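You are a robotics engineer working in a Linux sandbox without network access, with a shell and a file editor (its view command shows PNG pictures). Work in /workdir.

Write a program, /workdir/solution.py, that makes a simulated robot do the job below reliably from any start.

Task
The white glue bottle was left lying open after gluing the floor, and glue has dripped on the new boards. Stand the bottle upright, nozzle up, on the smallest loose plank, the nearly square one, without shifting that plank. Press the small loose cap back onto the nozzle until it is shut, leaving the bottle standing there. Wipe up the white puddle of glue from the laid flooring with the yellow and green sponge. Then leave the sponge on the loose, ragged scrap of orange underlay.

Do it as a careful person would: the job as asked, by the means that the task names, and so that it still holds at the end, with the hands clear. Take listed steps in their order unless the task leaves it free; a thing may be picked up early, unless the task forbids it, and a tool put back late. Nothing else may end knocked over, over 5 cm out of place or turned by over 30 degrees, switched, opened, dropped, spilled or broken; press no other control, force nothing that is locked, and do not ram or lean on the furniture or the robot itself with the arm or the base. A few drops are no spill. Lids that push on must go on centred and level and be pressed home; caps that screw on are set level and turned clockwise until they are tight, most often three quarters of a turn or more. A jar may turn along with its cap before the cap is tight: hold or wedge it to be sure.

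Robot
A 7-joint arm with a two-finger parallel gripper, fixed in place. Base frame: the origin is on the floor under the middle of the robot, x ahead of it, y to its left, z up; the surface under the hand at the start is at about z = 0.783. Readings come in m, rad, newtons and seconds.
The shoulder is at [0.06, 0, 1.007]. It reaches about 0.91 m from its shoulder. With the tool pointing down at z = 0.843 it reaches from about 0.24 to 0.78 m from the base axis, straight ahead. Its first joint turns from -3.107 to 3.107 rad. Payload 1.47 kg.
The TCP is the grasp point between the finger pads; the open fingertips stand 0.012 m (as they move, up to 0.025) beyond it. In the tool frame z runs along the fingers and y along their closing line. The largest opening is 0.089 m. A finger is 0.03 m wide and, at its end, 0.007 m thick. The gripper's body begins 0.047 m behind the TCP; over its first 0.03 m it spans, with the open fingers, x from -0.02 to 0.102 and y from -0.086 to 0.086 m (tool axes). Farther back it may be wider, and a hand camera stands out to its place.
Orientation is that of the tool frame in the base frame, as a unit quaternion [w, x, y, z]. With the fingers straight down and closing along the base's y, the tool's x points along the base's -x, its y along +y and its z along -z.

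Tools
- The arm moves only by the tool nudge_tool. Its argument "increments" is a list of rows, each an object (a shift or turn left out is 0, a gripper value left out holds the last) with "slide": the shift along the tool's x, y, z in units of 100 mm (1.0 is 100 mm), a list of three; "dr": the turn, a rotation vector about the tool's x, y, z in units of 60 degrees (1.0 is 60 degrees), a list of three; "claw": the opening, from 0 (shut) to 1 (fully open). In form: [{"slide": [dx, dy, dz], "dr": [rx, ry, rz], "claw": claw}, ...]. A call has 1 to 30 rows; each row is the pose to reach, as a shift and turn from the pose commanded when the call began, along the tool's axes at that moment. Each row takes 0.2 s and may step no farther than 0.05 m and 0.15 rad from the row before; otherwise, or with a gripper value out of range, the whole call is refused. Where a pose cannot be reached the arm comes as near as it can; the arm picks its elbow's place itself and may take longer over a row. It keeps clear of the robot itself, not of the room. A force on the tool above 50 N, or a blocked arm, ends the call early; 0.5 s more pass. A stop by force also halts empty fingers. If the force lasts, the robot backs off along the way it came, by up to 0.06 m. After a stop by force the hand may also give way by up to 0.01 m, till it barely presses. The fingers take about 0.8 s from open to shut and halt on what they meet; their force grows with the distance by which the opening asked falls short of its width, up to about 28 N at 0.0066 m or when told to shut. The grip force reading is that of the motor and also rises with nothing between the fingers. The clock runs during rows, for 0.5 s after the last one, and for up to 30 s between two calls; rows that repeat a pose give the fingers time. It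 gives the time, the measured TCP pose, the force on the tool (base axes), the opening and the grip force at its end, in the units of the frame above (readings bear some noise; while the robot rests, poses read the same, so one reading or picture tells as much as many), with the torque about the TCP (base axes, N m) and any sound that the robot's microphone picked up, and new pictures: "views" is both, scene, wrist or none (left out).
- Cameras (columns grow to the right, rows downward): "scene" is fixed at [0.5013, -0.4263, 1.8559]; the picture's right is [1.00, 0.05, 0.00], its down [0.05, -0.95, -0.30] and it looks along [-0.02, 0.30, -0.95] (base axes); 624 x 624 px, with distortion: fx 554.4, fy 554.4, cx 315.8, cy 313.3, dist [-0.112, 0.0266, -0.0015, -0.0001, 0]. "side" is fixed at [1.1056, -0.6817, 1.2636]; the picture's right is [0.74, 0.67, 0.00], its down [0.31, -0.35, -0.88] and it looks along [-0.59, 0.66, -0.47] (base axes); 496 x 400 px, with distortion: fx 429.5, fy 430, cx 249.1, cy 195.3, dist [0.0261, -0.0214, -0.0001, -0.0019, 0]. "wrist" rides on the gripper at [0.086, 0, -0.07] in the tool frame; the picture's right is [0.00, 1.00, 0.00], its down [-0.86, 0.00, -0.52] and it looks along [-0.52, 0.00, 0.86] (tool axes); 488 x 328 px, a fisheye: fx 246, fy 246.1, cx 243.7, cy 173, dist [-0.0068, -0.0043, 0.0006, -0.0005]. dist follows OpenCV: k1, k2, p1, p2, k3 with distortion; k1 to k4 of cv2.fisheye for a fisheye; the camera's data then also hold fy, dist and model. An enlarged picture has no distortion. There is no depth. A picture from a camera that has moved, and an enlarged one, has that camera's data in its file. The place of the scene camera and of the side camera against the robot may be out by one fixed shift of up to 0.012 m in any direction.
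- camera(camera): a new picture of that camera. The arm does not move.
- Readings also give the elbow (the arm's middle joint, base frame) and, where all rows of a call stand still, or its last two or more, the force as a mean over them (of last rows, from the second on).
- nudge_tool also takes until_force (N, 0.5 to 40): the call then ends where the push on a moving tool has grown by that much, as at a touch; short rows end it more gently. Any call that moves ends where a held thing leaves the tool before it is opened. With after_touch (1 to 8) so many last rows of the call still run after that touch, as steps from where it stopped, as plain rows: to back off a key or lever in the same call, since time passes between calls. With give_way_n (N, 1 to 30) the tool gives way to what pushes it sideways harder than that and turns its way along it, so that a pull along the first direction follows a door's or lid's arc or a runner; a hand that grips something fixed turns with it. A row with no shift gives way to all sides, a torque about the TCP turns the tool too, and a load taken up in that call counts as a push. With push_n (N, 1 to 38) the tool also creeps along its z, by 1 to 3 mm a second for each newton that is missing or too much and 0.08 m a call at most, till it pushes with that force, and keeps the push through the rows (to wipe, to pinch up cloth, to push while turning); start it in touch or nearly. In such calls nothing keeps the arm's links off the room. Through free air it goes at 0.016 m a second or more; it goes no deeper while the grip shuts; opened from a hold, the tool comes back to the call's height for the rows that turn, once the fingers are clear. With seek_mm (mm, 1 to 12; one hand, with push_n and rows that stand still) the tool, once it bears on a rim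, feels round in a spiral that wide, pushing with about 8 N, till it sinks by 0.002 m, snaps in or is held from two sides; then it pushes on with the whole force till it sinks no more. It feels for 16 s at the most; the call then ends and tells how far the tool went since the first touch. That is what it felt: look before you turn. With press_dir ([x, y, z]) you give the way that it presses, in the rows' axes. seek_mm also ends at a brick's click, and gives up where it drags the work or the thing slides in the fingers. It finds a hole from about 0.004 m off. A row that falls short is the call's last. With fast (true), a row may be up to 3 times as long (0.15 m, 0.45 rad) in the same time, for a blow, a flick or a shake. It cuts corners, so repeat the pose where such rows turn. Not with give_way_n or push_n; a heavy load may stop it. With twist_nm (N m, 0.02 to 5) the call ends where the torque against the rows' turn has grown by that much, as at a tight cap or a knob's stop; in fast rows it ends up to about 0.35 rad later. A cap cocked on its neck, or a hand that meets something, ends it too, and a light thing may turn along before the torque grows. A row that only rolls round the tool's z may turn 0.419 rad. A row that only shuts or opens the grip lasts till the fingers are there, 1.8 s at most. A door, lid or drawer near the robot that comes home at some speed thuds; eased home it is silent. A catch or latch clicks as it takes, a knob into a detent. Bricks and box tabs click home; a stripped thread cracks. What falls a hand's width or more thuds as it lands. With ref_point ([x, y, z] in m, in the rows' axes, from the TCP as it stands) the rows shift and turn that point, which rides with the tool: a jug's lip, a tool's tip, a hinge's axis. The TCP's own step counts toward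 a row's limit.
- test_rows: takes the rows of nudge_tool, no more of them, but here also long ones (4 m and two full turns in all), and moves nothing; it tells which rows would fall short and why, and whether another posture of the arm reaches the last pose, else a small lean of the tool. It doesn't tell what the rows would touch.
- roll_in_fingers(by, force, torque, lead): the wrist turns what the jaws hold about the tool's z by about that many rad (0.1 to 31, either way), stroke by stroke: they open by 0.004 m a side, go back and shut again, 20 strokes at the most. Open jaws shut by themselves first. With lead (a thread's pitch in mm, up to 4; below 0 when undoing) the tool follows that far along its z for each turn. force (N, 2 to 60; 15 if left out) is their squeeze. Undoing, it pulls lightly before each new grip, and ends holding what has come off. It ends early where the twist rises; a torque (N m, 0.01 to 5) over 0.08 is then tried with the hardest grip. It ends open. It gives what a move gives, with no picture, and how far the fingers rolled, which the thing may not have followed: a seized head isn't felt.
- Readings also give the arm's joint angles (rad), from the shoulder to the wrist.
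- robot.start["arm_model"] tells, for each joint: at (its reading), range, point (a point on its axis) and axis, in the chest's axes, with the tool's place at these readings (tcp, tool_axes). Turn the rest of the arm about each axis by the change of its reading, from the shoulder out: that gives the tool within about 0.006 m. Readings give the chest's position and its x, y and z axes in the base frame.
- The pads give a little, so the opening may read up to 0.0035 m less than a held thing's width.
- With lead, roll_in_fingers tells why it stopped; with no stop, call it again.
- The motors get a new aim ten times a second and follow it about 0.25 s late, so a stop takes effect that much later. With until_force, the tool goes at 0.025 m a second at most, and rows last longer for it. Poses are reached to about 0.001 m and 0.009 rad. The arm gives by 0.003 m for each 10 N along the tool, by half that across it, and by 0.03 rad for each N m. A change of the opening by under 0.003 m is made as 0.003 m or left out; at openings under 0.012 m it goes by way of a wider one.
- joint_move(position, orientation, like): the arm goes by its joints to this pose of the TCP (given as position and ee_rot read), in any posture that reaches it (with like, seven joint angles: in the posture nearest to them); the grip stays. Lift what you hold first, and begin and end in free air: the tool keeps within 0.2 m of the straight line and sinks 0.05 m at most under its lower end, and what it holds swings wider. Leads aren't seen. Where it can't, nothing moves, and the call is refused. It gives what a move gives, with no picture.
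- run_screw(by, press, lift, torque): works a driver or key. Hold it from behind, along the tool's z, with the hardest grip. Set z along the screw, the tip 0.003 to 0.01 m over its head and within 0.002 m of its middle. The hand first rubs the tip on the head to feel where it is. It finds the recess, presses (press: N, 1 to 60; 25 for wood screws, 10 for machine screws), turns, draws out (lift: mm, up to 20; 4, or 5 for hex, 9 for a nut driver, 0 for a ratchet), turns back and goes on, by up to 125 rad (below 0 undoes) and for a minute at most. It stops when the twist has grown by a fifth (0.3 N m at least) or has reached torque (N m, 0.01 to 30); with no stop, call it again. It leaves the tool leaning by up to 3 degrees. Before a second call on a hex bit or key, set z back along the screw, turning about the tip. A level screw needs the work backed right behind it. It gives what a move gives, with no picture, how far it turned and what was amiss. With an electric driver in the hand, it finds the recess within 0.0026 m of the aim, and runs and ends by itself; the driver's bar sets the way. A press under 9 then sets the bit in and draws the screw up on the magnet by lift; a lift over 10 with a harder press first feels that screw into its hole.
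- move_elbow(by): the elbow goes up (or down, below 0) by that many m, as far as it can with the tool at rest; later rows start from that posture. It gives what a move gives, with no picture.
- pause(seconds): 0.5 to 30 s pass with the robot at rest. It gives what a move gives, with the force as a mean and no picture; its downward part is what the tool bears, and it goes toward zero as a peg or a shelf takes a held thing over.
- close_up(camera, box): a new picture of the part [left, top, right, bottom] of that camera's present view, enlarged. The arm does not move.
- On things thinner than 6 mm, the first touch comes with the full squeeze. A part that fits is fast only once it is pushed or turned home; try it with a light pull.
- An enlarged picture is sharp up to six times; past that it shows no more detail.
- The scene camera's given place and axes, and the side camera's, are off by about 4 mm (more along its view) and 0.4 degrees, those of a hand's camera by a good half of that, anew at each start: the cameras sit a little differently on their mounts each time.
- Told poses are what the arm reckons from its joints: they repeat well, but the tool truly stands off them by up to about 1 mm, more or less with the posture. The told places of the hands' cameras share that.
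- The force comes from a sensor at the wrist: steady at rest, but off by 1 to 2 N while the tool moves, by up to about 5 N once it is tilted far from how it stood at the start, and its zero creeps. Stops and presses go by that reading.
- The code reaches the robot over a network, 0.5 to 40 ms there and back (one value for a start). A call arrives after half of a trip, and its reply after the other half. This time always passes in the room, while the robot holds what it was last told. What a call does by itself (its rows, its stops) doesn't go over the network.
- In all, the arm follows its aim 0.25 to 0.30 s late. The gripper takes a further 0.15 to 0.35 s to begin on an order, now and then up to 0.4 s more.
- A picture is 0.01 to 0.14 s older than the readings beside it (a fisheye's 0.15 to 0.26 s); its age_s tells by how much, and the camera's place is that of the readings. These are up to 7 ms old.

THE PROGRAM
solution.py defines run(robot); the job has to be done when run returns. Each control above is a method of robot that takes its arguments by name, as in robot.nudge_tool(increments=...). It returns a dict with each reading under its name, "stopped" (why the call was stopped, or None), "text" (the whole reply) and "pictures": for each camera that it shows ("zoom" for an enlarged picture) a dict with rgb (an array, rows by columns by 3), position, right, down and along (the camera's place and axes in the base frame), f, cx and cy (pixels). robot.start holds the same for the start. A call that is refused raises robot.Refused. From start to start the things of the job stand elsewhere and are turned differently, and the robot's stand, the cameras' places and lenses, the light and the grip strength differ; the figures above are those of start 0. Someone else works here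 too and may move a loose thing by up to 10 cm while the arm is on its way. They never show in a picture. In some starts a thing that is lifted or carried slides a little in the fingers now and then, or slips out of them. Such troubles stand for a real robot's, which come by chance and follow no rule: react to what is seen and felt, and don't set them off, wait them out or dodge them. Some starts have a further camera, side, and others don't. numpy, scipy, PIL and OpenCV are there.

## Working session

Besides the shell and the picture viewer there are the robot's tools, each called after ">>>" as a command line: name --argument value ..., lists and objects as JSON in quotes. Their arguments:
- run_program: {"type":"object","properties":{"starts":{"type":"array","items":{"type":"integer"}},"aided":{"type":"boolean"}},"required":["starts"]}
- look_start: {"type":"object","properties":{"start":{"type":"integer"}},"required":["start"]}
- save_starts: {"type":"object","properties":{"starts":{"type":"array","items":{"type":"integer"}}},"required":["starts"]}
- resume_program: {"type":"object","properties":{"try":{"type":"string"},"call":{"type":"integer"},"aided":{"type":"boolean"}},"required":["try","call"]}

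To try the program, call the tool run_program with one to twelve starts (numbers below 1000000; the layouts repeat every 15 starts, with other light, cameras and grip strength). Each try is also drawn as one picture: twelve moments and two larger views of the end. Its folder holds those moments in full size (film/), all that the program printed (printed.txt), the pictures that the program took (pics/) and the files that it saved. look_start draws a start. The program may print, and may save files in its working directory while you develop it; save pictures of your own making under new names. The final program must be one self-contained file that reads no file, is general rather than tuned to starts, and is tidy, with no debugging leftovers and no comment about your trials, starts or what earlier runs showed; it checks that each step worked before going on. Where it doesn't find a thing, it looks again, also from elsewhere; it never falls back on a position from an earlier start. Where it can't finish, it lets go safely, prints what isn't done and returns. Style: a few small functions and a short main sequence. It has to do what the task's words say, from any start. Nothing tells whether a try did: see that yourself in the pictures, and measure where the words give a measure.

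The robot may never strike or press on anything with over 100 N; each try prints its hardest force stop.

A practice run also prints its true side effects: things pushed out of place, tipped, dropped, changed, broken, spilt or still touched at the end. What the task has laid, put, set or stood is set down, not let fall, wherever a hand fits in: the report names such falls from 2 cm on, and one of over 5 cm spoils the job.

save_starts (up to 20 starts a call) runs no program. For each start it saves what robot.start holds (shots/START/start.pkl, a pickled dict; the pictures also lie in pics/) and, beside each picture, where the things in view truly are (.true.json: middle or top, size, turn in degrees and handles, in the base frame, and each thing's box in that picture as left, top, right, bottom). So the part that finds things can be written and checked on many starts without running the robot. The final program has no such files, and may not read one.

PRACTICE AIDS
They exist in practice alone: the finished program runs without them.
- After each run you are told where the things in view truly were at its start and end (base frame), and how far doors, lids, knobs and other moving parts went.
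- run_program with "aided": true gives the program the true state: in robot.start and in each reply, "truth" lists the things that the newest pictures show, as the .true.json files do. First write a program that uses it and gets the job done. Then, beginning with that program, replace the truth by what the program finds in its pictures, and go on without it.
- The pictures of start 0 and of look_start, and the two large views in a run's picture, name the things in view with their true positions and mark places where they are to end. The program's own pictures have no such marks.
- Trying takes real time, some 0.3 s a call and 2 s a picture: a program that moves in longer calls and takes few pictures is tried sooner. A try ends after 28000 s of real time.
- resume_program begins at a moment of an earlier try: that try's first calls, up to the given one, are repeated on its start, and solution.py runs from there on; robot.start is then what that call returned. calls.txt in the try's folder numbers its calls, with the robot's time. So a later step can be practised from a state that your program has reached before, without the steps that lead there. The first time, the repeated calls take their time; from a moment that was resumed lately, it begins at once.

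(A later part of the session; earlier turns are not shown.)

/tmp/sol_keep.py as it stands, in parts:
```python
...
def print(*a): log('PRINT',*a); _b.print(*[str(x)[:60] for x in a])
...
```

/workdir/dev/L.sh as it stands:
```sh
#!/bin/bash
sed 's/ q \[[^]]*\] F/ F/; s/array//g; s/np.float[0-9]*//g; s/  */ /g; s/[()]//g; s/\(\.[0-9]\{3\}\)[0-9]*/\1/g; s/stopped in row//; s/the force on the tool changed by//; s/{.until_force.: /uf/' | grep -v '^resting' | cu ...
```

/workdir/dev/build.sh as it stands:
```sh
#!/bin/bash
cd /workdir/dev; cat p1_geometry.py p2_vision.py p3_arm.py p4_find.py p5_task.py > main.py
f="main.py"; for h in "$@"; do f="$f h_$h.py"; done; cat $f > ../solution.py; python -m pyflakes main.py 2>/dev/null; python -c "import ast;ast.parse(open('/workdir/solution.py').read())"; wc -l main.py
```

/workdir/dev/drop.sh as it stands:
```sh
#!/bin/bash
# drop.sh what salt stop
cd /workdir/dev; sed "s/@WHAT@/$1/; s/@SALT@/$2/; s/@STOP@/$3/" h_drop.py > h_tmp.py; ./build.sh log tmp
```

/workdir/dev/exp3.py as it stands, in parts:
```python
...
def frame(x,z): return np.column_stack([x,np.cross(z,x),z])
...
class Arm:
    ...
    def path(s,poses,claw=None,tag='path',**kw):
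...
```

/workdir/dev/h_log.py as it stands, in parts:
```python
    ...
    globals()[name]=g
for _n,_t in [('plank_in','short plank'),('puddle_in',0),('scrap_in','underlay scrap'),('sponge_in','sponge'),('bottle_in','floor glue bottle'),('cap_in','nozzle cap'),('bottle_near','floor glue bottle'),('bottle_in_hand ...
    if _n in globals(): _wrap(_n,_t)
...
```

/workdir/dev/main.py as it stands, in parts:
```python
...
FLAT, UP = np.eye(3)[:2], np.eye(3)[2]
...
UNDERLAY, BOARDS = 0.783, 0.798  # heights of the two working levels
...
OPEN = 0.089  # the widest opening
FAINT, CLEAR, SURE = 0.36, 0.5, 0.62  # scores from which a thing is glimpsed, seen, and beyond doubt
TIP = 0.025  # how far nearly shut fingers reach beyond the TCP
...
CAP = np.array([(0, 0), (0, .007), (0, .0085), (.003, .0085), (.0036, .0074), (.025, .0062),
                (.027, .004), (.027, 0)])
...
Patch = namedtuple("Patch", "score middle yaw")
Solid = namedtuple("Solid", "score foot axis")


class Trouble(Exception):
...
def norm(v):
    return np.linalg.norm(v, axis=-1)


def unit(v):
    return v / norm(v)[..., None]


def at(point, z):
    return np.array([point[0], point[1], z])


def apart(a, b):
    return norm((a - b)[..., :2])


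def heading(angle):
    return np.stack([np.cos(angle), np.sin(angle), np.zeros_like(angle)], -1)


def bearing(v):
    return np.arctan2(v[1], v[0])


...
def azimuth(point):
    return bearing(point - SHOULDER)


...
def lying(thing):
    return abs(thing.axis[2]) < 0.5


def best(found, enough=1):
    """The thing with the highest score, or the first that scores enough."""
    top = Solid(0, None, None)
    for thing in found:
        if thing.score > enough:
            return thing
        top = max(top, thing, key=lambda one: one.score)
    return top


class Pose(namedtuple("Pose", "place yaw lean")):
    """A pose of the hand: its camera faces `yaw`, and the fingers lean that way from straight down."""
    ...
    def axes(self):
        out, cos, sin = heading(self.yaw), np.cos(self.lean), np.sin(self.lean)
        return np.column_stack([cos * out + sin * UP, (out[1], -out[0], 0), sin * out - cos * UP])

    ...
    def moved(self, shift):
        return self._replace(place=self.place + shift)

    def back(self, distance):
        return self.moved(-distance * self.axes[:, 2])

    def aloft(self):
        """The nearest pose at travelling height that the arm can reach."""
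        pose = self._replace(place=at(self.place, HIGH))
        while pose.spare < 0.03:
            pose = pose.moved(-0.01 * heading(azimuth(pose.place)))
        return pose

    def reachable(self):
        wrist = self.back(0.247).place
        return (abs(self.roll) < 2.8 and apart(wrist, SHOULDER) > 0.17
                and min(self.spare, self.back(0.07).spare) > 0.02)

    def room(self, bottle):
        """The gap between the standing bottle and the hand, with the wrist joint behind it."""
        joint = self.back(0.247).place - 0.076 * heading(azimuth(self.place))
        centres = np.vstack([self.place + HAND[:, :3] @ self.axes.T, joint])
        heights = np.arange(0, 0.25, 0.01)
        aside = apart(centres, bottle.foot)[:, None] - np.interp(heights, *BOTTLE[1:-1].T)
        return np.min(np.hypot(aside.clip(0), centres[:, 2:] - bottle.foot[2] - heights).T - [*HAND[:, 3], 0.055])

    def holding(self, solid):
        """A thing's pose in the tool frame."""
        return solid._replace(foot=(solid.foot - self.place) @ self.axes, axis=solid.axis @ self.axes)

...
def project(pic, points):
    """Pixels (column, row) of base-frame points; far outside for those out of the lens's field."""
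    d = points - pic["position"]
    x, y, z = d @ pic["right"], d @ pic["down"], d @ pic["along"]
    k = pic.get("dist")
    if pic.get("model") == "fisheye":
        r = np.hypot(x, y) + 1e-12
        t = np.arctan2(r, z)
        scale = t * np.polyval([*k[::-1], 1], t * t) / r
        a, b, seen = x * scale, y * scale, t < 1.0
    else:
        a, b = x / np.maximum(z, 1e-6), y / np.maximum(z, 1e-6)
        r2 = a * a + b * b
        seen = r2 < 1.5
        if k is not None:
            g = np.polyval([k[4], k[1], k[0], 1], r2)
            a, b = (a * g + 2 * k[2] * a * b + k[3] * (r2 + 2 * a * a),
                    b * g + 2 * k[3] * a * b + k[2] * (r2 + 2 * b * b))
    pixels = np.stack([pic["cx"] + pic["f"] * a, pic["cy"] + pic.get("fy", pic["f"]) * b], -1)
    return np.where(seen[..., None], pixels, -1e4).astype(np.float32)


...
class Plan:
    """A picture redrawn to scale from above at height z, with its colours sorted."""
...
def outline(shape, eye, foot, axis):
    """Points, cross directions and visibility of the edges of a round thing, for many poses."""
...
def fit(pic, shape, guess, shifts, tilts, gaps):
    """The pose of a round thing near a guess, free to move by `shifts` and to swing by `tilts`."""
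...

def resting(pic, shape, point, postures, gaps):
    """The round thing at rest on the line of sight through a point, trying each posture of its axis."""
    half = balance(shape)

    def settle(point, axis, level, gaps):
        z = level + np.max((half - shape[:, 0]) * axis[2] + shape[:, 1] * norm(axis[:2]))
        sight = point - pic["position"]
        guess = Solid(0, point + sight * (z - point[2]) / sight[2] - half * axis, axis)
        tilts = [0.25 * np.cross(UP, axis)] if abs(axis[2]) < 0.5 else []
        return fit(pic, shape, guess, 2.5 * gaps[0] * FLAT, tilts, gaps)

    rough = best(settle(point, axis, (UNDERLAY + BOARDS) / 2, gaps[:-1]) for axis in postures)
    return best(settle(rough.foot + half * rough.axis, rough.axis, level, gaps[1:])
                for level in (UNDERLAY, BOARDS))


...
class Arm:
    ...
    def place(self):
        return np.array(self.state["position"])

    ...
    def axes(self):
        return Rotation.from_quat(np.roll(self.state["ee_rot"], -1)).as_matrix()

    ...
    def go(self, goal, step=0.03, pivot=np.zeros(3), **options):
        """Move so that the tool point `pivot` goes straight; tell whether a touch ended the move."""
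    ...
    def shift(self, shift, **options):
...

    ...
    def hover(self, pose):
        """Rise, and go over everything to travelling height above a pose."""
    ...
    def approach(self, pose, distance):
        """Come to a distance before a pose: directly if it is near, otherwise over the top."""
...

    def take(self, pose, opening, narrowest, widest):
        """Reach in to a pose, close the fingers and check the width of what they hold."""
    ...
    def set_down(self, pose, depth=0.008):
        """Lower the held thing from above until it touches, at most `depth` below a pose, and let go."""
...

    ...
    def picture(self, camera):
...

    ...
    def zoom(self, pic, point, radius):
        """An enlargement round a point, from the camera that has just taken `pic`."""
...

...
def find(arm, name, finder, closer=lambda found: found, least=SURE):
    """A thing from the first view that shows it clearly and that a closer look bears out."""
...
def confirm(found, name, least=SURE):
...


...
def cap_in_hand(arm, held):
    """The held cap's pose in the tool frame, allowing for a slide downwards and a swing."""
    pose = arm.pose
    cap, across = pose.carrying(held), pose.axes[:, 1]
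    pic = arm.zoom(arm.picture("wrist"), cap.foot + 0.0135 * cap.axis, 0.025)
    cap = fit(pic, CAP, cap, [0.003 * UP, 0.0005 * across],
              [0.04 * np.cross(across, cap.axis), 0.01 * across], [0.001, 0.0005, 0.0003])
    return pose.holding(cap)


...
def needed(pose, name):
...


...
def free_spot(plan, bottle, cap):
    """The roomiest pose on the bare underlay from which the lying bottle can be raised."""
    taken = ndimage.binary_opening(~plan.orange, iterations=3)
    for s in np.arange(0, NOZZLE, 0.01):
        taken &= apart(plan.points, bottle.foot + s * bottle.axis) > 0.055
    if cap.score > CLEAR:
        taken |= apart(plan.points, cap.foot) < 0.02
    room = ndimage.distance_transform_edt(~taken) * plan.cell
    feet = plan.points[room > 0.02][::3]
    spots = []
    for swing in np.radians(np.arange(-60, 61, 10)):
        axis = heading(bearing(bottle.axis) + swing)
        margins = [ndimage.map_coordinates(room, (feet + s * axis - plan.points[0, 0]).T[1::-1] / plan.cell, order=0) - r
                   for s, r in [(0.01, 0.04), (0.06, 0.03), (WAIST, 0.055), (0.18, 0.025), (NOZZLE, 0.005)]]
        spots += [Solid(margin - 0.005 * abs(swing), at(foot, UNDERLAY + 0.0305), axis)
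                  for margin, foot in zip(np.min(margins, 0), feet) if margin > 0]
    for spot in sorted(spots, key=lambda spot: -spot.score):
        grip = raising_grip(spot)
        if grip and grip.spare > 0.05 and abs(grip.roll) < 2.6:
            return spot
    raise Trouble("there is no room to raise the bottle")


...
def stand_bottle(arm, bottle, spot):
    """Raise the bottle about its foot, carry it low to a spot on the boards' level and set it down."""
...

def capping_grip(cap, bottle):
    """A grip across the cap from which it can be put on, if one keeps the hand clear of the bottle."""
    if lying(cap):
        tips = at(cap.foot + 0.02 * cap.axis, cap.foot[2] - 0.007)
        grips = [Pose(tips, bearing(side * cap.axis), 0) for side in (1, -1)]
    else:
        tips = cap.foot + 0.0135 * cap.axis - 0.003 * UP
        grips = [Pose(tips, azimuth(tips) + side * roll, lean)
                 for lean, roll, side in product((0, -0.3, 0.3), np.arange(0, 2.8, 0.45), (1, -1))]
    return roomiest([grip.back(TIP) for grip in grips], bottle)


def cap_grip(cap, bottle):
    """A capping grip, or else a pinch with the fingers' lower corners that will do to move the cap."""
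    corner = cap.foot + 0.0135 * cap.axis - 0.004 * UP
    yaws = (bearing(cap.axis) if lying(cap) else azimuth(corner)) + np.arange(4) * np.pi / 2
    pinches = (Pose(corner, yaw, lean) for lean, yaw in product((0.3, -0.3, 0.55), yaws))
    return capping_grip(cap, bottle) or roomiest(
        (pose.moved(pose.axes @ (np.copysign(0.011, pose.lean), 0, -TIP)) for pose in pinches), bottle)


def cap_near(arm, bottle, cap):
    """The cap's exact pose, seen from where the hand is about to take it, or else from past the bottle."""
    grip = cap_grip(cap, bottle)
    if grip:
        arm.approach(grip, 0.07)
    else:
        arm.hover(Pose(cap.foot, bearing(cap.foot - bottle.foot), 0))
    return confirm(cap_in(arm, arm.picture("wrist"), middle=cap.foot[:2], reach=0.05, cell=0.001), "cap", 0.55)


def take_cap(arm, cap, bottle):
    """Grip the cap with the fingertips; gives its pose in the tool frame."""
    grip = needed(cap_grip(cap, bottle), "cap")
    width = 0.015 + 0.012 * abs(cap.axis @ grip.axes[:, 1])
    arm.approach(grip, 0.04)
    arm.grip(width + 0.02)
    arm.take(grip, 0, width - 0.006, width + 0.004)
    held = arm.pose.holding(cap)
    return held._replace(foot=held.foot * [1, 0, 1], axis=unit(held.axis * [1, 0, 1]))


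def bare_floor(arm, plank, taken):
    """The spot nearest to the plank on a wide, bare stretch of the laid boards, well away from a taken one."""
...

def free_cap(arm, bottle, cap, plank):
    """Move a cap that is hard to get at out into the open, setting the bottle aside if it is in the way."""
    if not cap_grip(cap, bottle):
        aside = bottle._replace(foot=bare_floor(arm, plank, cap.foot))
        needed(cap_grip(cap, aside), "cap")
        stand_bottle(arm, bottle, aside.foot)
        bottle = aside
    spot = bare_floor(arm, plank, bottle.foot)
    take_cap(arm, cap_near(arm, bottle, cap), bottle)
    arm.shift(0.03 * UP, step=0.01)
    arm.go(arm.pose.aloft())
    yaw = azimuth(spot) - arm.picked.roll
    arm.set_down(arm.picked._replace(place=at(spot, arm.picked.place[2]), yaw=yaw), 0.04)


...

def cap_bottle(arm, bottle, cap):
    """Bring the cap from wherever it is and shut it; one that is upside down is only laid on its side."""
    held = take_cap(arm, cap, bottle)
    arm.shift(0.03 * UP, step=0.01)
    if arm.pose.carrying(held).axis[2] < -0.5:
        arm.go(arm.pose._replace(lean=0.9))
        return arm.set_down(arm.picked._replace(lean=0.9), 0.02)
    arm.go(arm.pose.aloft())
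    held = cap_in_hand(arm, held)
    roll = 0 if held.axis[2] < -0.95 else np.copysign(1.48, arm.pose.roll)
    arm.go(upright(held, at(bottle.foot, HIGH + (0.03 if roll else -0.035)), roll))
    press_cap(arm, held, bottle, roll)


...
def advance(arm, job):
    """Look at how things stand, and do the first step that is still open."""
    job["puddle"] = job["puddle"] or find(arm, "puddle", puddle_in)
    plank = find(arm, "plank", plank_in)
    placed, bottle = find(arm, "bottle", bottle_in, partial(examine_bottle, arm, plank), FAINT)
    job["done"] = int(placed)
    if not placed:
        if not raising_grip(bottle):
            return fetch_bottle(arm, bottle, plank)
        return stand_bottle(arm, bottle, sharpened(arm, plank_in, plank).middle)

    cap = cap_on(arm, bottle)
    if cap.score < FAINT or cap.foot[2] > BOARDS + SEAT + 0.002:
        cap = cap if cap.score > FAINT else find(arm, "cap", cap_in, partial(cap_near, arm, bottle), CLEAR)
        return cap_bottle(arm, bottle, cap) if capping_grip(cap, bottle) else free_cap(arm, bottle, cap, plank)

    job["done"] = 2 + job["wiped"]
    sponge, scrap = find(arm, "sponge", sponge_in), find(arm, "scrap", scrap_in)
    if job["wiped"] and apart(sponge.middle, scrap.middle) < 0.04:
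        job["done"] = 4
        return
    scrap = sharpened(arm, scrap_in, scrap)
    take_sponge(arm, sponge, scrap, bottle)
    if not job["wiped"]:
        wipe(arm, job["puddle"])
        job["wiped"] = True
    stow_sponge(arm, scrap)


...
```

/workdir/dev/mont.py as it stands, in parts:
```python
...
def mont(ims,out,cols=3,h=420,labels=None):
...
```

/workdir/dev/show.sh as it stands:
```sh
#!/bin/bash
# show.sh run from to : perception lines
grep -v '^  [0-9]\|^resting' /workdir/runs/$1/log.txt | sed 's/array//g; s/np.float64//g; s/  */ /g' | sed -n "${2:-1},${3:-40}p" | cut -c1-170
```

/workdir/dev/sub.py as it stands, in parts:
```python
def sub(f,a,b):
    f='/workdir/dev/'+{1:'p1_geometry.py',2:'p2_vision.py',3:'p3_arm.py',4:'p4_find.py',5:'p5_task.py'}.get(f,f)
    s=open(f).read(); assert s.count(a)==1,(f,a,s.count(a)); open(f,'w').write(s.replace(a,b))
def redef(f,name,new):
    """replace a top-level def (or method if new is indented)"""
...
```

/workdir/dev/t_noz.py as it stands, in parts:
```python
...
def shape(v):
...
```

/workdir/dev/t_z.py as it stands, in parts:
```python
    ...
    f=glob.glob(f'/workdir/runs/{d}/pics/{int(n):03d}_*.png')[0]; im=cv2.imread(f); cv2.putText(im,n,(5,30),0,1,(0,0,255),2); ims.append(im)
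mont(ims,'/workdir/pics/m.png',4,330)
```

```bash
cd /workdir/dev; for r in 175 176 181; do echo == $r; ./show.sh 024_start$r 1 900 | ./L.sh 150 | grep -i -E "DROP|PRINT|cap_in|CONFIRM|left the|way" | head -24; done
```

```text
== 175
DROP planned at row 25.718
cap_in [64s] 0.74, [ 0.529, -0.051, 0.783 ], [0., 0., 1.] err [-0.1 -1.1 0.5] tilt 0
cap_in [346s] 0.59, [ 0.535 , -0.047, 0.783 ], [0., 0., 1.] err [5. 2.6 0.5] tilt 0
cap_in [358s] 0.71, [ 0.529, -0.050, 0.783 ], [0., 0., 1.] err [-0.8 -0.3 0.5] tilt 0
cap_in_hand [366s] 0.57, [-0.000, 0.000, 0.035], [ 0.002, -0.001 , -1. ] err [-1.3 -0.1 0.6] tilt 0
PRINT Looking again: the fingers lost their hold
cap_in [476s] 0.57, [ 0.469, -0.000, 0.783 ], [0., 0., 1.] err [5.1 2.5 0.5] tilt 0
cap_in [488s] 0.69, [ 0.462, -0.002, 0.783 ], [0., 0., 1.] err [-1.3 0.5 0.5] tilt 0
DROPPED cap [0.462, -0.002, 0.849]
PRINT Looking again: the fingers lost their hold
cap_in [575s] 0.42, [0.378, 0.032, 0.791], [ 0.048, -0.995, -0.079] err [-83.8 26.1 -6.4] tilt 20
cap_in [617s] 0.42, [0.378, 0.032, 0.791], [ 0.042 , -0.995, -0.079] err [-83.8 26. -6.4] tilt 20
cap_in [657s] 0.44, [ 0.467, -0.073, 0.806], [-0.996, -0.022, -0.079] err [ -9.1 -66.5 8.6] tilt 20
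cap_in [699s] 0.47, [0.462, 0.050, 0.806], [ 0.996, 0.035, -0.078] err [12.7 57.5 8.6] tilt 20
cap_in [740s] 0.33, [0.682 , 0.216, 0.791], [ 0.117, -0.989, -0.079] err [220.6 210.5 -6.4] tilt 20
cap_in [766s] 0.63, [0.391, 0.031 , 0.806], [-0.006, -0.996, -0.079] err [-71.7 24.5 8.6] tilt 20
cap_in [778s] 0.36, [0.378, 0.014 , 0.791], [-0.996, -0.018, -0.079] err [-98.2 20.7 -6.4] tilt 20
CONFIRM FAILS cap Solidscore=0.364, foot=[0.378, 0.014 , 0.791], axis=[-0.996, -0.018, -0.079]
cap_in [822s] 0.37, [ 0.274, -0.027, 0.806], [ 0.848, -0.525, -0.068 ] err [-177.2 -27.5 8.8] tilt 20
PRINT Looking again: the cap is nowhere to be seen
cap_in [897s] 0.42, [0.378, 0.032, 0.791], [ 0.043, -0.995, -0.079] err [-83.7 26. -6.4] tilt 20
cap_in [937s] 0.42, [0.378, 0.032, 0.791], [ 0.042, -0.995, -0.079] err [-83.8 26. -6.4] tilt 20
cap_in [974s] 0.46, [0.464 , 0.010, 0.806], [-0.061, -0.994, -0.079] err [0.1 4.3 8.6] tilt 20
cap_in [1012s] 0.4, [0.351, 0.121, 0.791], [-0.900, -0.428, -0.070] err [-123.8 122.4 -6.3] tilt 20
== 176
DROP planned at row 21.776
cap_in [76s] 0.74, [ 0.530, -0.100, 0.783 ], [0., 0., 1.] err [ 0.3 -0.8 0.5] tilt 0
PRINT Looking again: the fingers lost their hold
cap_in [441s] 0.62, [ 0.518, -0.102, 0.783 ], [0., 0., 1.] err [-11.9 -2.1 0.5] tilt 0
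cap_in [448s] 0.68, [ 0.529, -0.099, 0.783 ], [0., 0., 1.] err [-0.8 0.4 0.5] tilt 0
cap_in_hand [455s] 0.58, [0. , 0.000, 0.035], [ 0.006, -0.008, -1. ] err [-0.9 0.4 -0.2] tilt 0
DROPPED cap [0.331, 0.037, 1.131]
PRINT Looking again: the fingers lost their hold
cap_in [541s] 0.42, [ 0.887, -0.017 , 0.791], [-0.817 , 0.571, -0.078] err [ 346.2 89.7 -317.4] tilt 0
cap_in [584s] 0.44, [ 0.887, -0.016, 0.791], [-0.819, 0.567, -0.078] err [ 346.3 90.1 -317.4] tilt 0
cap_in [622s] 0.5, [ 0.461, -0.054, 0.791], [-0.996, 0.002, -0.079] err [ -81.7 44.9 -317.4] tilt 0
cap_in [633s] 0.27, [ 0.474 , -0.007, 0.806], [-0.993, 0.093, -0.070] err [-356.4 48.5 9.7] tilt 180
CONFIRM FAILS cap Solidscore=0.267, foot=[ 0.474 , -0.007, 0.806], axis=[-0.993, 0.093, -0.070]
cap_in [675s] 0.45, [ 0.457, -0.001, 0.791], [ 0.995, 0.044, -0.079] err [-345.7 54.1 -5.4] tilt 180
cap_in [720s] 0.33, [0.887, 0.011, 0.806], [ 0.977, -0.193, -0.078] err [84. 63.7 9.6] tilt 180
cap_in [761s] 0.52, [ 0.393, -0.05 , 0.806], [-0.080, 0.993, -0.079] err [-424.5 18.4 9.6] tilt 180
cap_in [773s] 0.39, [ 0.352, -0.035, 0.791], [ 0.996, -0.031, -0.079] err [-451.4 18.7 -5.4] tilt 180
CONFIRM FAILS cap Solidscore=0.388, foot=[ 0.352, -0.035, 0.791], axis=[ 0.996, -0.031, -0.079]
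cap_in [792s] 0.74, [ 0.818, -0.056, 0.81 ], [ 0., 0., -1.] err [ 1.9 -1.6 0.5] tilt 180
cap_in [806s] 0.72, [ 0.819, -0.056, 0.81 ], [ 0., 0., -1.] err [ 2.4 -1.6 0.5] tilt 180
PRINT Looking again: something is in the way of the fingers
cap_in [885s] 0.43, [ 0.883, -0.020, 0.806], [-0.817, 0.571, -0.078] err [55.1 42.2 9.6] tilt 180
cap_in [926s] 0.43, [ 0.887, -0.016, 0.791], [-0.817, 0.571, -0.079 ] err [59.3 46. -5.4] tilt 180
cap_in [964s] 0.51, [ 0.461, -0.055, 0.791], [-0.996, -0.005, -0.079] err [-369.3 -0.7 -5.4] tilt 180
== 181
DROP planned at row 20.971
cap_in [63s] 0.73, [0.578, 0.000, 0.783 ], [0., 0., 1.] err [-1.5 0.5 0.5] tilt 0
cap_in [252s] 0.7, [0.573, 0.000, 0.783 ], [0., 0., 1.] err [-6.7 0.3 0.5] tilt 0
cap_in [269s] 0.73, [0.578, 0.000, 0.783 ], [0., 0., 1.] err [-1.3 0.4 0.5] tilt 0
cap_in_hand [278s] 0.51, [-0.000, -0.000, 0.035 ], [ 0.004, 0.012, -0.999] err [-1.6 0.5 -0. ] tilt 1
DROPPED cap [0.377, 0.138, 1.130]
PRINT Looking again: the fingers lost their hold
cap_in [409s] 0.59, [0.511 , 0.022, 0.791], [-0.535, 0.840, -0.077] err [-7.2 0.5 0.7] tilt 95
cap_in [417s] 0.64, [0.516, 0.022, 0.791], [-0.532, 0.842, -0.077] err [-1.5 1.3 0.7] tilt 95
PRINT Looking again: something is in the way of the fingers
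cap_in [498s] 0.6, [0.511 , 0.022, 0.791], [-0.536 , 0.840, -0.077] err [-7.3 0.5 0.7] tilt 95
cap_in [506s] 0.66, [0.517, 0.022, 0.791], [-0.534, 0.841, -0.077] err [-1. 1. 0.7] tilt 95
PRINT Looking again: something is in the way of the fingers
cap_in [569s] 0.6, [0.511 , 0.022, 0.791], [-0.537, 0.839, -0.077] err [-7.3 0.4 0.7] tilt 95
cap_in [576s] 0.64, [0.516, 0.022, 0.791], [-0.533, 0.842, -0.077] err [-1.7 1.2 0.7] tilt 95
PRINT Looking again: something is in the way of the fingers
cap_in [642s] 0.6, [0.511 , 0.022, 0.791], [-0.539, 0.838, -0.077] err [-7.3 0.4 0.7] tilt 95
cap_in [651s] 0.65, [0.516, 0.022, 0.791], [-0.532, 0.843, -0.077] err [-1.6 0.9 0.7] tilt 95
PRINT Looking again: something is in the way of the fingers
cap_in [721s] 0.6, [0.511 , 0.022, 0.791], [-0.533, 0.842 , -0.077] err [-7.2 0.5 0.7] tilt 95
cap_in [729s] 0.64, [0.516, 0.023, 0.791], [-0.535, 0.841 , -0.077] err [-1.9 1.6 0.7] tilt 95
PRINT Looking again: something is in the way of the fingers
cap_in [794s] 0.6, [0.511 , 0.022, 0.791], [-0.535, 0.840, -0.077] err [-7.2 0.4 0.7] tilt 95
cap_in [801s] 0.65, [0.517, 0.023, 0.791], [-0.533, 0.842, -0.077] err [-0.7 1.5 0.7] tilt 95
```

View /workdir/runs/024_start175/film.png

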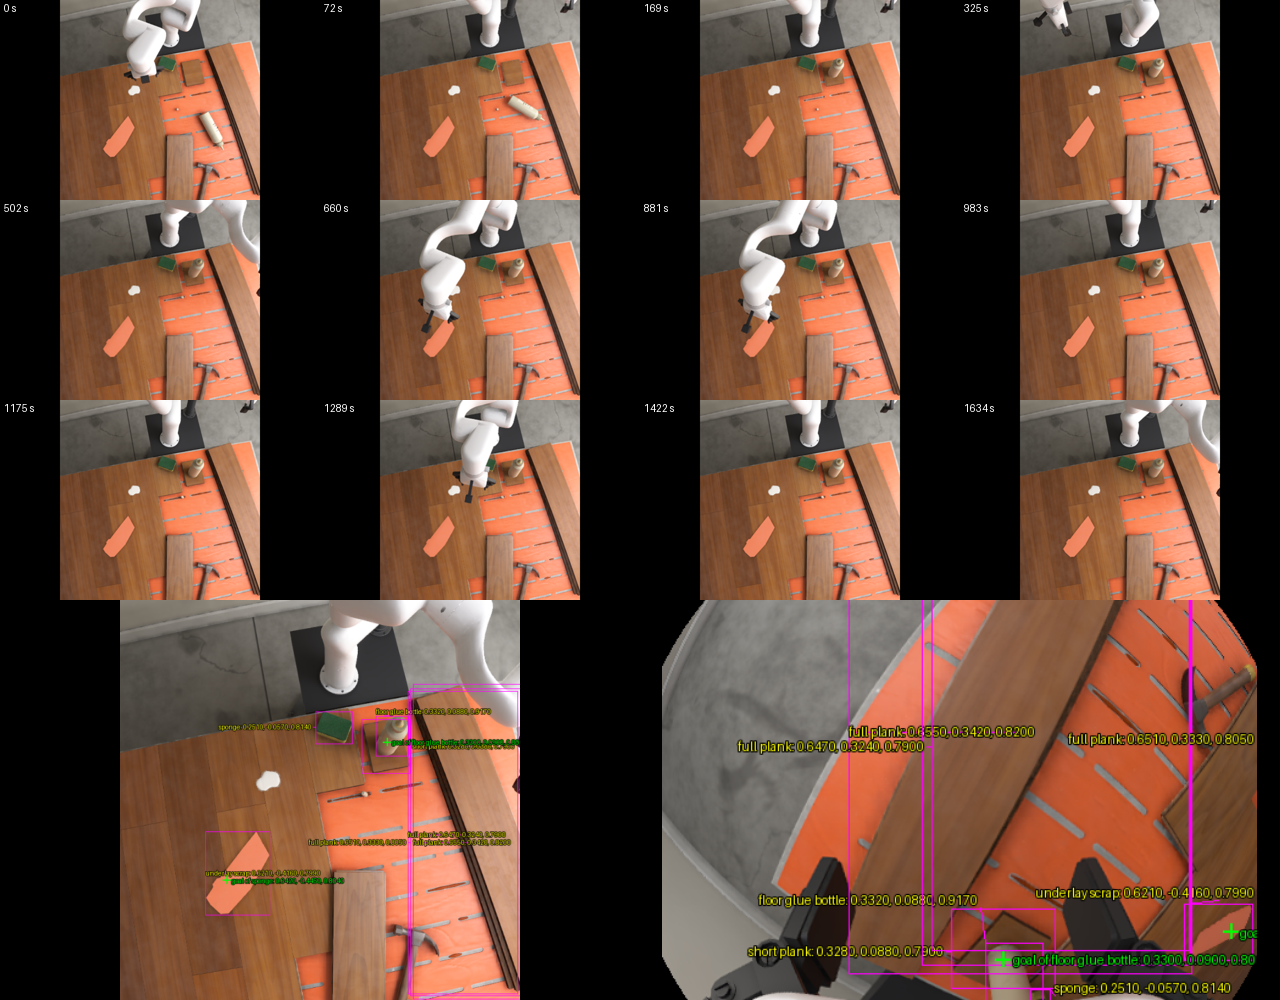

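```bash
cd /workdir; cat dev/t_z.py; ls runs/024_start175/pics | head -5; python - <<'EOF'
import json,glob,numpy as np,cv2,sys
sys.path.insert(0,'dev')
import main as M
def load(f):
    j=json.load(open(f[:-4]+'.json')); j={k:(np.array(v) if isinstance(v,list) else v) for k,v in j.items()}
    j['rgb']=cv2.imread(f)[...,::-1].copy(); return j
tiles=[]
for run,pt,lo in [('175',(.463,.005,.797),.3),('176',(.817,-.055,.797),.22),('181',(.511,.033,.79),.4)]:
    fs=sorted(glob.glob(f'runs/024_start{run}/pics/*zoom.png')); fs=fs[int(len(fs)*lo):]
    got=[];seen=[]
    for f in fs:
        p=load(f); uv=M.project(p,np.array(pt)); h,w=p['rgb'].shape[:2]
        if .25*w<uv[0]<.75*w and .25*h<uv[1]<.75*h and all(np.linalg.norm(p['position']-s)>.02 for s in seen):
            seen.append(p['position']); im=cv2.resize(p['rgb'][...,::-1],(300,300)); cv2.putText(im,run+' '+f.split('/')[-1][:4],(3,15),0,.5,(255,255,255),1); got.append(im)
            if len(got)==4: break
    got+= [np.zeros((300,300,3),np.uint8)]*(4-len(got)); tiles.append(np.hstack(got))
cv2.imwrite('pics/m.png',np.vstack(tiles))
EOF
```

```text
import sys,glob,json; sys.path.insert(0,'/workdir/dev')
from util import *
d=sys.argv[1]; ims=[]
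for n in sys.argv[2:]:
    f=glob.glob(f'/workdir/runs/{d}/pics/{int(n):03d}_*.png')[0]; im=cv2.imread(f); cv2.putText(im,n,(5,30),0,1,(0,0,255),2); ims.append(im)
mont(ims,'/workdir/pics/m.png',4,330)
000_scene.json
000_scene.png
000_side.json
000_side.png
000_wrist.json
```

View /workdir/pics/m.png

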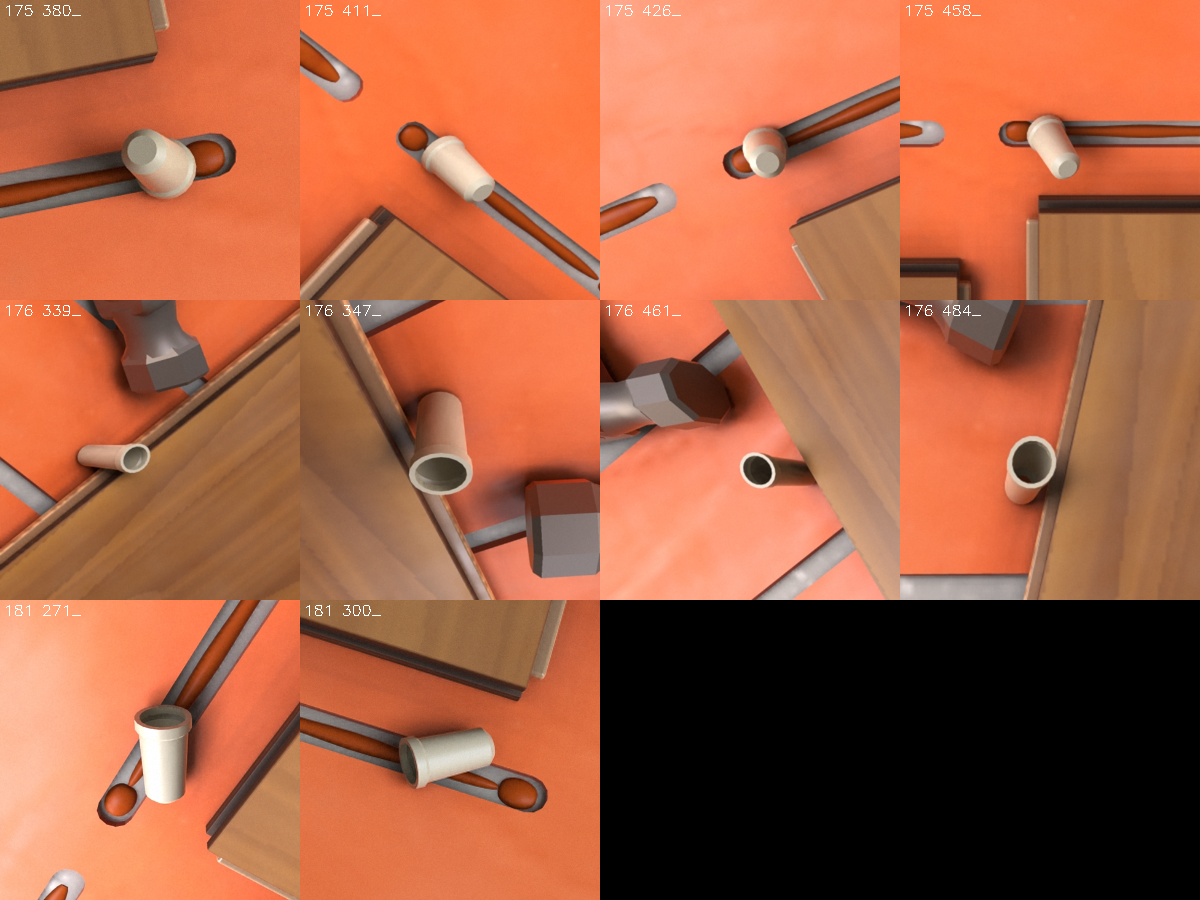

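```bash
cd /workdir/dev; python - <<'EOF'
from sub import *
sub(1,'''Solid = namedtuple("Solid", "score foot axis")
''','''Solid = namedtuple("Solid", "score foot axis")
Site = namedtuple("Site", "bottle cap kerbs", defaults=[np.empty((0, 3))])  # the loose cap and what hems it in
''')
sub(2,'def resting(pic, shape, point, postures, gaps):','def resting(pic, shape, point, postures, gaps, sway=()):')
sub(2,'return fit(pic, shape, guess, 2.5 * gaps[0] * FLAT, tilts, gaps)','return fit(pic, shape, guess, 2.5 * gaps[0] * FLAT, [*tilts, *sway], gaps)')
redef(4,'cap_in','''def cap_at(pic, point):
    """The cap near a point: standing, upside down or lying, or failing that askew."""
    postures, gaps = [UP, -UP, *unit(heading(np.arange(8) * np.pi / 4) - 0.08 * UP)], [0.002, 0.001, 0.0004]
    cap = resting(pic, CAP, point, postures, gaps)
    if cap.score < SURE:
        askew = resting(pic, CAP, point, [UP, -UP, cap.axis], gaps, 0.2 * np.eye(3))
        return askew if askew.score > cap.score + 0.08 else cap
    return cap


def cap_in(arm, pic, **area):
    specks = Plan(pic, BOARDS, **area).specks(2 if area else 10)
    return best((cap_at(arm.zoom(pic, point, 0.04), point) for point in specks), SURE)


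def kerbs_in(pic, cap):
    """Points on top of what rises from the underlay round a cap that rests on it."""
    low, high = (Plan(pic, z, cap.foot[:2], 0.07, 0.001) for z in (UNDERLAY, BOARDS))
    raised = ndimage.binary_opening(~(low.orange | high.orange), np.ones((21, 21)))
    return high.points[raised & (core(cap)[2] < BOARDS + 0.003)]
''')
sub(1,'''def best(found''','''def core(cap):
    return cap.foot + CAP[-1, 0] / 2 * cap.axis


def best(found''')
sub(4,'arm.zoom(arm.picture("wrist"), cap.foot + 0.0135 * cap.axis, 0.025)','arm.zoom(arm.picture("wrist"), core(cap), 0.025)')
redef(5,'roomiest','''def roomy(poses, bottle):
    return (pose for pose in poses if pose.reachable() and pose.room(bottle) > 0.003)


def roomiest(poses, bottle):
    """The first reachable pose that leaves the standing bottle ample room, or else the most."""
    return max(roomy(poses, bottle), key=lambda pose: min(pose.room(bottle), 0.035), default=None)


def skew(cap, grip):
    """From 0 for a grip across the cap to 1 for one from end to end."""
    return min(abs(cap.axis @ grip.axes[:, 1]), 1)


def span(cap, grip):
    """How wide the fingers open to go round the cap."""
    return 0.012 + 0.027 * skew(cap, grip) + 0.015 * np.sqrt(1 - skew(cap, grip) ** 2)


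def leeway(site, grip):
    """The gap, as far as it matters, between the opened fingers and the kerbs."""
    x, y, z = ((site.kerbs - grip.place) @ grip.axes).T
    return np.max([abs(x) - 0.015, abs(y) - span(site.cap, grip) / 2 - 0.008, z - TIP], 0).min(initial=0.004)
''')
redef(5,'capping_grip','''def capping_grip(site):
    """A grip across the cap from which it can be put on, if there is room for one."""
    cap = site.cap
    if lying(cap):
        tips = at(cap.foot + 0.02 * cap.axis, core(cap)[2] - 0.006)
        grips = (Pose(tips, bearing(side * cap.axis), 0).back(TIP) for side in (1, -1))
    else:
        grips = (Pose(core(cap) - 0.003 * UP, azimuth(cap.foot) + side * roll, lean).back(TIP)
                 for lean, roll, side in product((0, -0.3, 0.3), np.arange(0, 2.8, 0.45), (1, -1)))
    return roomiest((grip for grip in grips if skew(cap, grip) < 0.2 and leeway(site, grip) > 0.003), site.bottle)
''')
redef(5,'cap_grip','''def cap_grip(site):
    """A capping grip, or else a pinch with the fingers' corners that will do to move the cap."""
    cap, pinches = site.cap, []
    yaws = bearing(cap.axis) + np.pi / 8 * np.array(sorted(range(16), key=lambda n: n % 4 > 0))
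    for rise, lean, yaw in product([-0.004] if lying(cap) else [-0.004, 0.006], (0, 0.3, -0.3, 0.55), yaws):
        pose = Pose(core(cap) + rise * UP, yaw, lean)
        if not 0.45 < skew(cap, pose) < 0.97:
            pinches += [pose.moved(pose.axes @ (x, 0, -TIP)) for x in (0.01, -0.01) if x * lean >= 0]
    return capping_grip(site) or max(roomy(pinches, site.bottle), key=partial(leeway, site), default=None)
''')
redef(5,'cap_near','''def cap_near(arm, site):
    """The cap's exact pose, seen from where the hand is about to take it, or else from past the bottle."""
    grip, foot = cap_grip(site), site.cap.foot
    if grip:
        arm.approach(grip, 0.07)
    else:
        arm.hover(Pose(foot, bearing(foot - site.bottle.foot), 0))
    pic = arm.picture("wrist")
    cap = confirm(cap_in(arm, pic, middle=foot[:2], reach=0.05, cell=0.001), "cap", 0.55)
    return Site(site.bottle, cap, kerbs_in(pic, cap))
''')
redef(5,'take_cap','''def take_cap(arm, site):
    """Grip the cap with the fingertips and lift it; gives its pose in the tool frame."""
    grip = needed(cap_grip(site), "cap")
    arm.approach(grip, 0.04)
    arm.grip(span(site.cap, grip))
    arm.take(grip, 0, 0.009, span(site.cap, grip) - 0.008)
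    held = arm.pose.holding(site.cap)
    arm.shift(0.03 * UP, step=0.01)
    axis = unit(held.axis * [1, 0, 1])
    return held._replace(foot=core(held) * [1, 0, 1] - CAP[-1, 0] / 2 * axis, axis=axis)
''')
redef(5,'free_cap','''def free_cap(arm, site, plank):
    """Move a cap that is hard to get at out into the open, setting the bottle aside if it is in the way."""
    if not cap_grip(site):
        bottle = site.bottle
        site = site._replace(bottle=bottle._replace(foot=bare_floor(arm, plank, site.cap.foot)))
        needed(cap_grip(site), "cap")
        stand_bottle(arm, bottle, site.bottle.foot)
    spot = bare_floor(arm, plank, site.bottle.foot)
    take_cap(arm, cap_near(arm, site))
    arm.go(arm.pose.aloft())
    arm.set_down(Pose(at(spot, arm.picked.place[2]), azimuth(spot) - arm.picked.roll, arm.picked.lean), 0.04)
''')
sub(5,'''def cap_bottle(arm, bottle, cap):''','''def cap_bottle(arm, site):''')
sub(5,'''    held = take_cap(arm, cap, bottle)
    arm.shift(0.03 * UP, step=0.01)
''','''    held, bottle = take_cap(arm, site), site.bottle
''')
sub(5,'''        cap = cap if cap.score > FAINT else find(arm, "cap", cap_in, partial(cap_near, arm, bottle), CLEAR)
        return cap_bottle(arm, bottle, cap) if capping_grip(cap, bottle) else free_cap(arm, bottle, cap, plank)
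''','''        site = Site(bottle, cap)
        if cap.score < FAINT:
            site = find(arm, "cap", cap_in, lambda seen: cap_near(arm, Site(bottle, seen)), CLEAR)
        return cap_bottle(arm, site) if capping_grip(site) else free_cap(arm, site, plank)
''')
EOF
./build.sh; cat > t_cap2.py <<'EOF'
import json,glob,numpy as np,cv2,sys,time
sys.path.insert(0,'/workdir/dev')
import main as M
from multiprocessing import Pool
np.set_printoptions(precision=3,suppress=True)
def load(f):
    j=json.load(open(f[:-4]+'.json')); j={k:(np.array(v) if isinstance(v,list) else v) for k,v in j.items()}
    j['rgb']=cv2.imread(f)[...,::-1].copy(); return j
def one(f):
    cv2.setNumThreads(1)
    p=load(f); h,w=p['rgb'].shape[:2]
    d=p['along']+p['right']*(w/2-p['cx'])/p['f']+p['down']*(h/2-p['cy'])/p['f']; pt=p['position']+d*(M.BOARDS-p['position'][2])/d[2]
    t=time.time()
    postures, gaps = [M.UP, -M.UP, *M.unit(M.heading(np.arange(8) * np.pi / 4) - 0.08 * M.UP)], [0.002, 0.001, 0.0004]
    a=M.resting(p,M.CAP,pt,postures,gaps); t1=time.time()
    b=M.resting(p,M.CAP,pt,[M.UP,-M.UP,a.axis],gaps,.2*np.eye(3))
    return f.split('/')[-1][:3],pt,a,b,t1-t,time.time()-t1
if __name__=='__main__':
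    fs=[f for f in sorted(glob.glob(f'/workdir/runs/{sys.argv[1]}/pics/*zoom.png')) if int(sys.argv[2])<=int(f.split('/')[-1].split('_')[0])<=int(sys.argv[3])]
    true=np.array(eval(sys.argv[4])); R=Pool(8).map(one,fs); F=[]
    for n,pt,a,b,t1,t2 in R:
        if M.apart(pt,true)<.02: print(n,round(a.score,2),M.core(a),a.axis,'|',round(b.score,2),M.core(b),b.axis,round(t1,1),round(t2,1))
        else: F.append((a.score,b.score))
    F=np.array(F); print(len(F),'false: usual',np.percentile(F[:,0],[50,90,100]),'askew',np.percentile(F[:,1],[50,90,100]),'gain',np.percentile(F[:,1]-F[:,0],[50,90,100]))
EOF
OMP_NUM_THREADS=1 python t_cap2.py 024_start175 375 470 "(.463,.005,.797)"
```

```text
1060 main.py
380 0.32 [ 0.472 -0.006  0.797] [ 0.  0. -1.] | 0.49 [ 0.474 -0.004  0.812] [-0.09   0.262 -0.961] 11.2 7.6
396 0.32 [ 0.472 -0.005  0.797] [ 0.  0. -1.] | 0.5 [ 0.474 -0.004  0.812] [-0.092  0.255 -0.962] 10.7 7.6
411 0.47 [ 0.464 -0.003  0.806] [-0.067 -0.995 -0.079] | 0.45 [ 0.464 -0.003  0.805] [-0.06  -0.996 -0.068] 9.3 7.3
426 0.37 [ 0.466 -0.001  0.796] [0. 0. 1.] | 0.4 [ 0.466 -0.001  0.798] [ 0.046 -0.035  0.998] 9.8 7.0
458 0.34 [ 0.461 -0.007  0.791] [-0.908 -0.414 -0.073] | 0.46 [ 0.47  -0.002  0.797] [-0.414  0.123 -0.902] 7.5 3.7
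51 false: usual [0.281 0.417 0.61 ] askew [0.321 0.571 0.663] gain [0.065 0.266 0.395]
```

```bash
cd /workdir/dev; cat > t_cap3.py <<'EOF'
from t_cap2 import *
from util import mont
def two(f):
    cv2.setNumThreads(1)
    p=load(f); h,w=p['rgb'].shape[:2]
    d=p['along']+p['right']*(w/2-p['cx'])/p['f']+p['down']*(h/2-p['cy'])/p['f']; pt=p['position']+d*(M.BOARDS-p['position'][2])/d[2]
    ways=M.heading(np.arange(8) * np.pi / 4); gaps=[0.002, 0.001, 0.0004]; t=time.time()
    b=M.resting(p,M.CAP,pt,M.unit(np.vstack([.4*ways+M.UP,.4*ways-M.UP])),gaps,.1*M.FLAT)
    im=p['rgb'][...,::-1].copy(); P,A,V=M.outline(M.CAP,p['position'],b.foot[None],b.axis[None])
    for u in M.project(p,P[0][V[0]]): cv2.circle(im,tuple(int(x) for x in u),2,(255,0,0),-1)
    n=f.split('/')[-1][:3]; cv2.putText(im,f'{n} {b.score:.2f}',(5,30),0,1,(255,255,255),2)
    return n,pt,b,time.time()-t,im
if __name__=='__main__':
    fs=[f for f in sorted(glob.glob(f'/workdir/runs/{sys.argv[1]}/pics/*zoom.png')) if int(sys.argv[2])<=int(f.split('/')[-1].split('_')[0])<=int(sys.argv[3])]
    true=np.array(eval(sys.argv[4])); R=Pool(8).map(two,fs); ims=[]
    for n,pt,b,t,im in R:
        if M.apart(pt,true)<.02 or b.score>.5: print(n,round(b.score,2),M.core(b),b.axis,round(t,1)); ims.append(im)
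    mont(ims[:12],'/workdir/pics/m.png',4,280)
EOF
nproc; OMP_NUM_THREADS=1 python t_cap3.py 024_start175 375 470 "(.463,.005,.797)"
```

```text
2
380 0.49 [ 0.474 -0.004  0.812] [-0.09   0.256 -0.963] 21.4
396 0.62 [ 0.469 -0.006  0.798] [-0.127 -0.316  0.94 ] 22.0
411 0.49 [ 0.465 -0.005  0.797] [-0.094 -0.044  0.995] 18.3
426 0.57 [ 0.465 -0.008  0.799] [-0.109 -0.339  0.934] 17.5
458 0.62 [ 0.464 -0.007  0.799] [-0.107 -0.322  0.941] 14.3
```

View /workdir/pics/m.png

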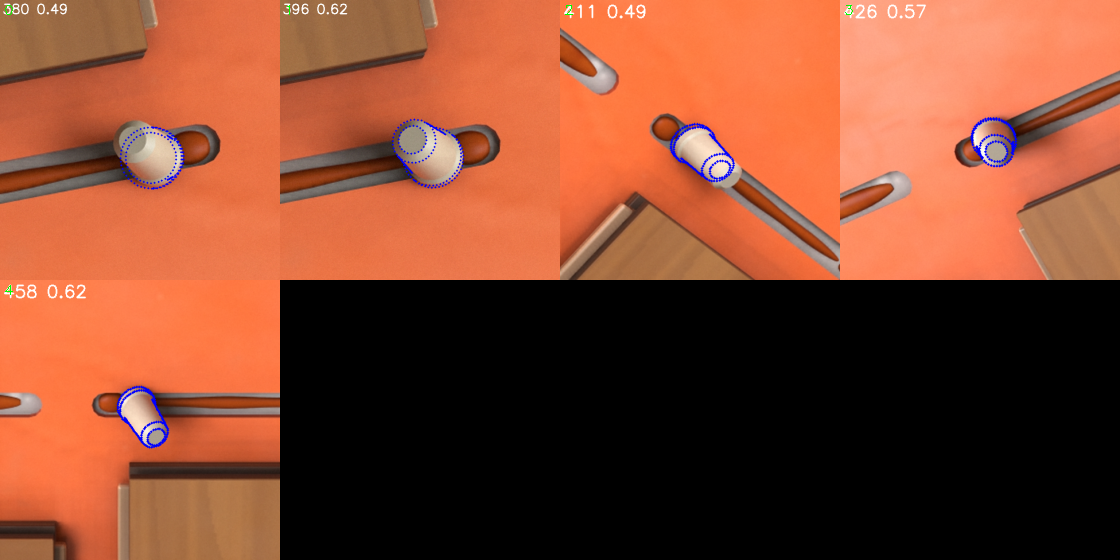

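```bash
cd /workdir/dev; python - <<'EOF'
from sub import *
import re
s=open('p4_find.py').read(); a=s.index('def cap_at('); b=s.index('def kerbs_in(')
s=s[:a]+'''def cap_in(arm, pic, **area):
    """The loose cap: standing, upside down or lying, or failing that askew."""
    def search(postures, sway=()):
        return best((resting(arm.zoom(pic, point, 0.04), CAP, point, unit(postures), [0.002, 0.001, 0.0004], sway)
                     for point in Plan(pic, BOARDS, **area).specks(2 if area else 10)), SURE)

    ways = heading(np.arange(8) * np.pi / 4)
    cap = search(np.vstack([UP, -UP, ways - 0.08 * UP]))
    if cap.score > SOUND:
        return cap
    return best([cap, search(np.vstack([ways + rise * UP for rise in (2.5, -2.5, -0.7)]), 0.1 * FLAT)])


'''+s[b:]
open('p4_find.py','w').write(s)
sub(1,'FAINT, CLEAR, SURE = 0.36, 0.5, 0.62  # scores from which a thing is glimpsed, seen, and beyond doubt','FAINT, CLEAR, SOUND, SURE = 0.36, 0.5, 0.55, 0.62  # scores of a match, from a glimpse to beyond doubt')
sub(5,'"cap", 0.55)','"cap", SOUND)')
EOF
sed -i "s/('resting',0)\]/('resting',0),('cap_grip',0)]/" h_log.py; ./drop.sh cap 1 2
```

```text
1058 main.py
```

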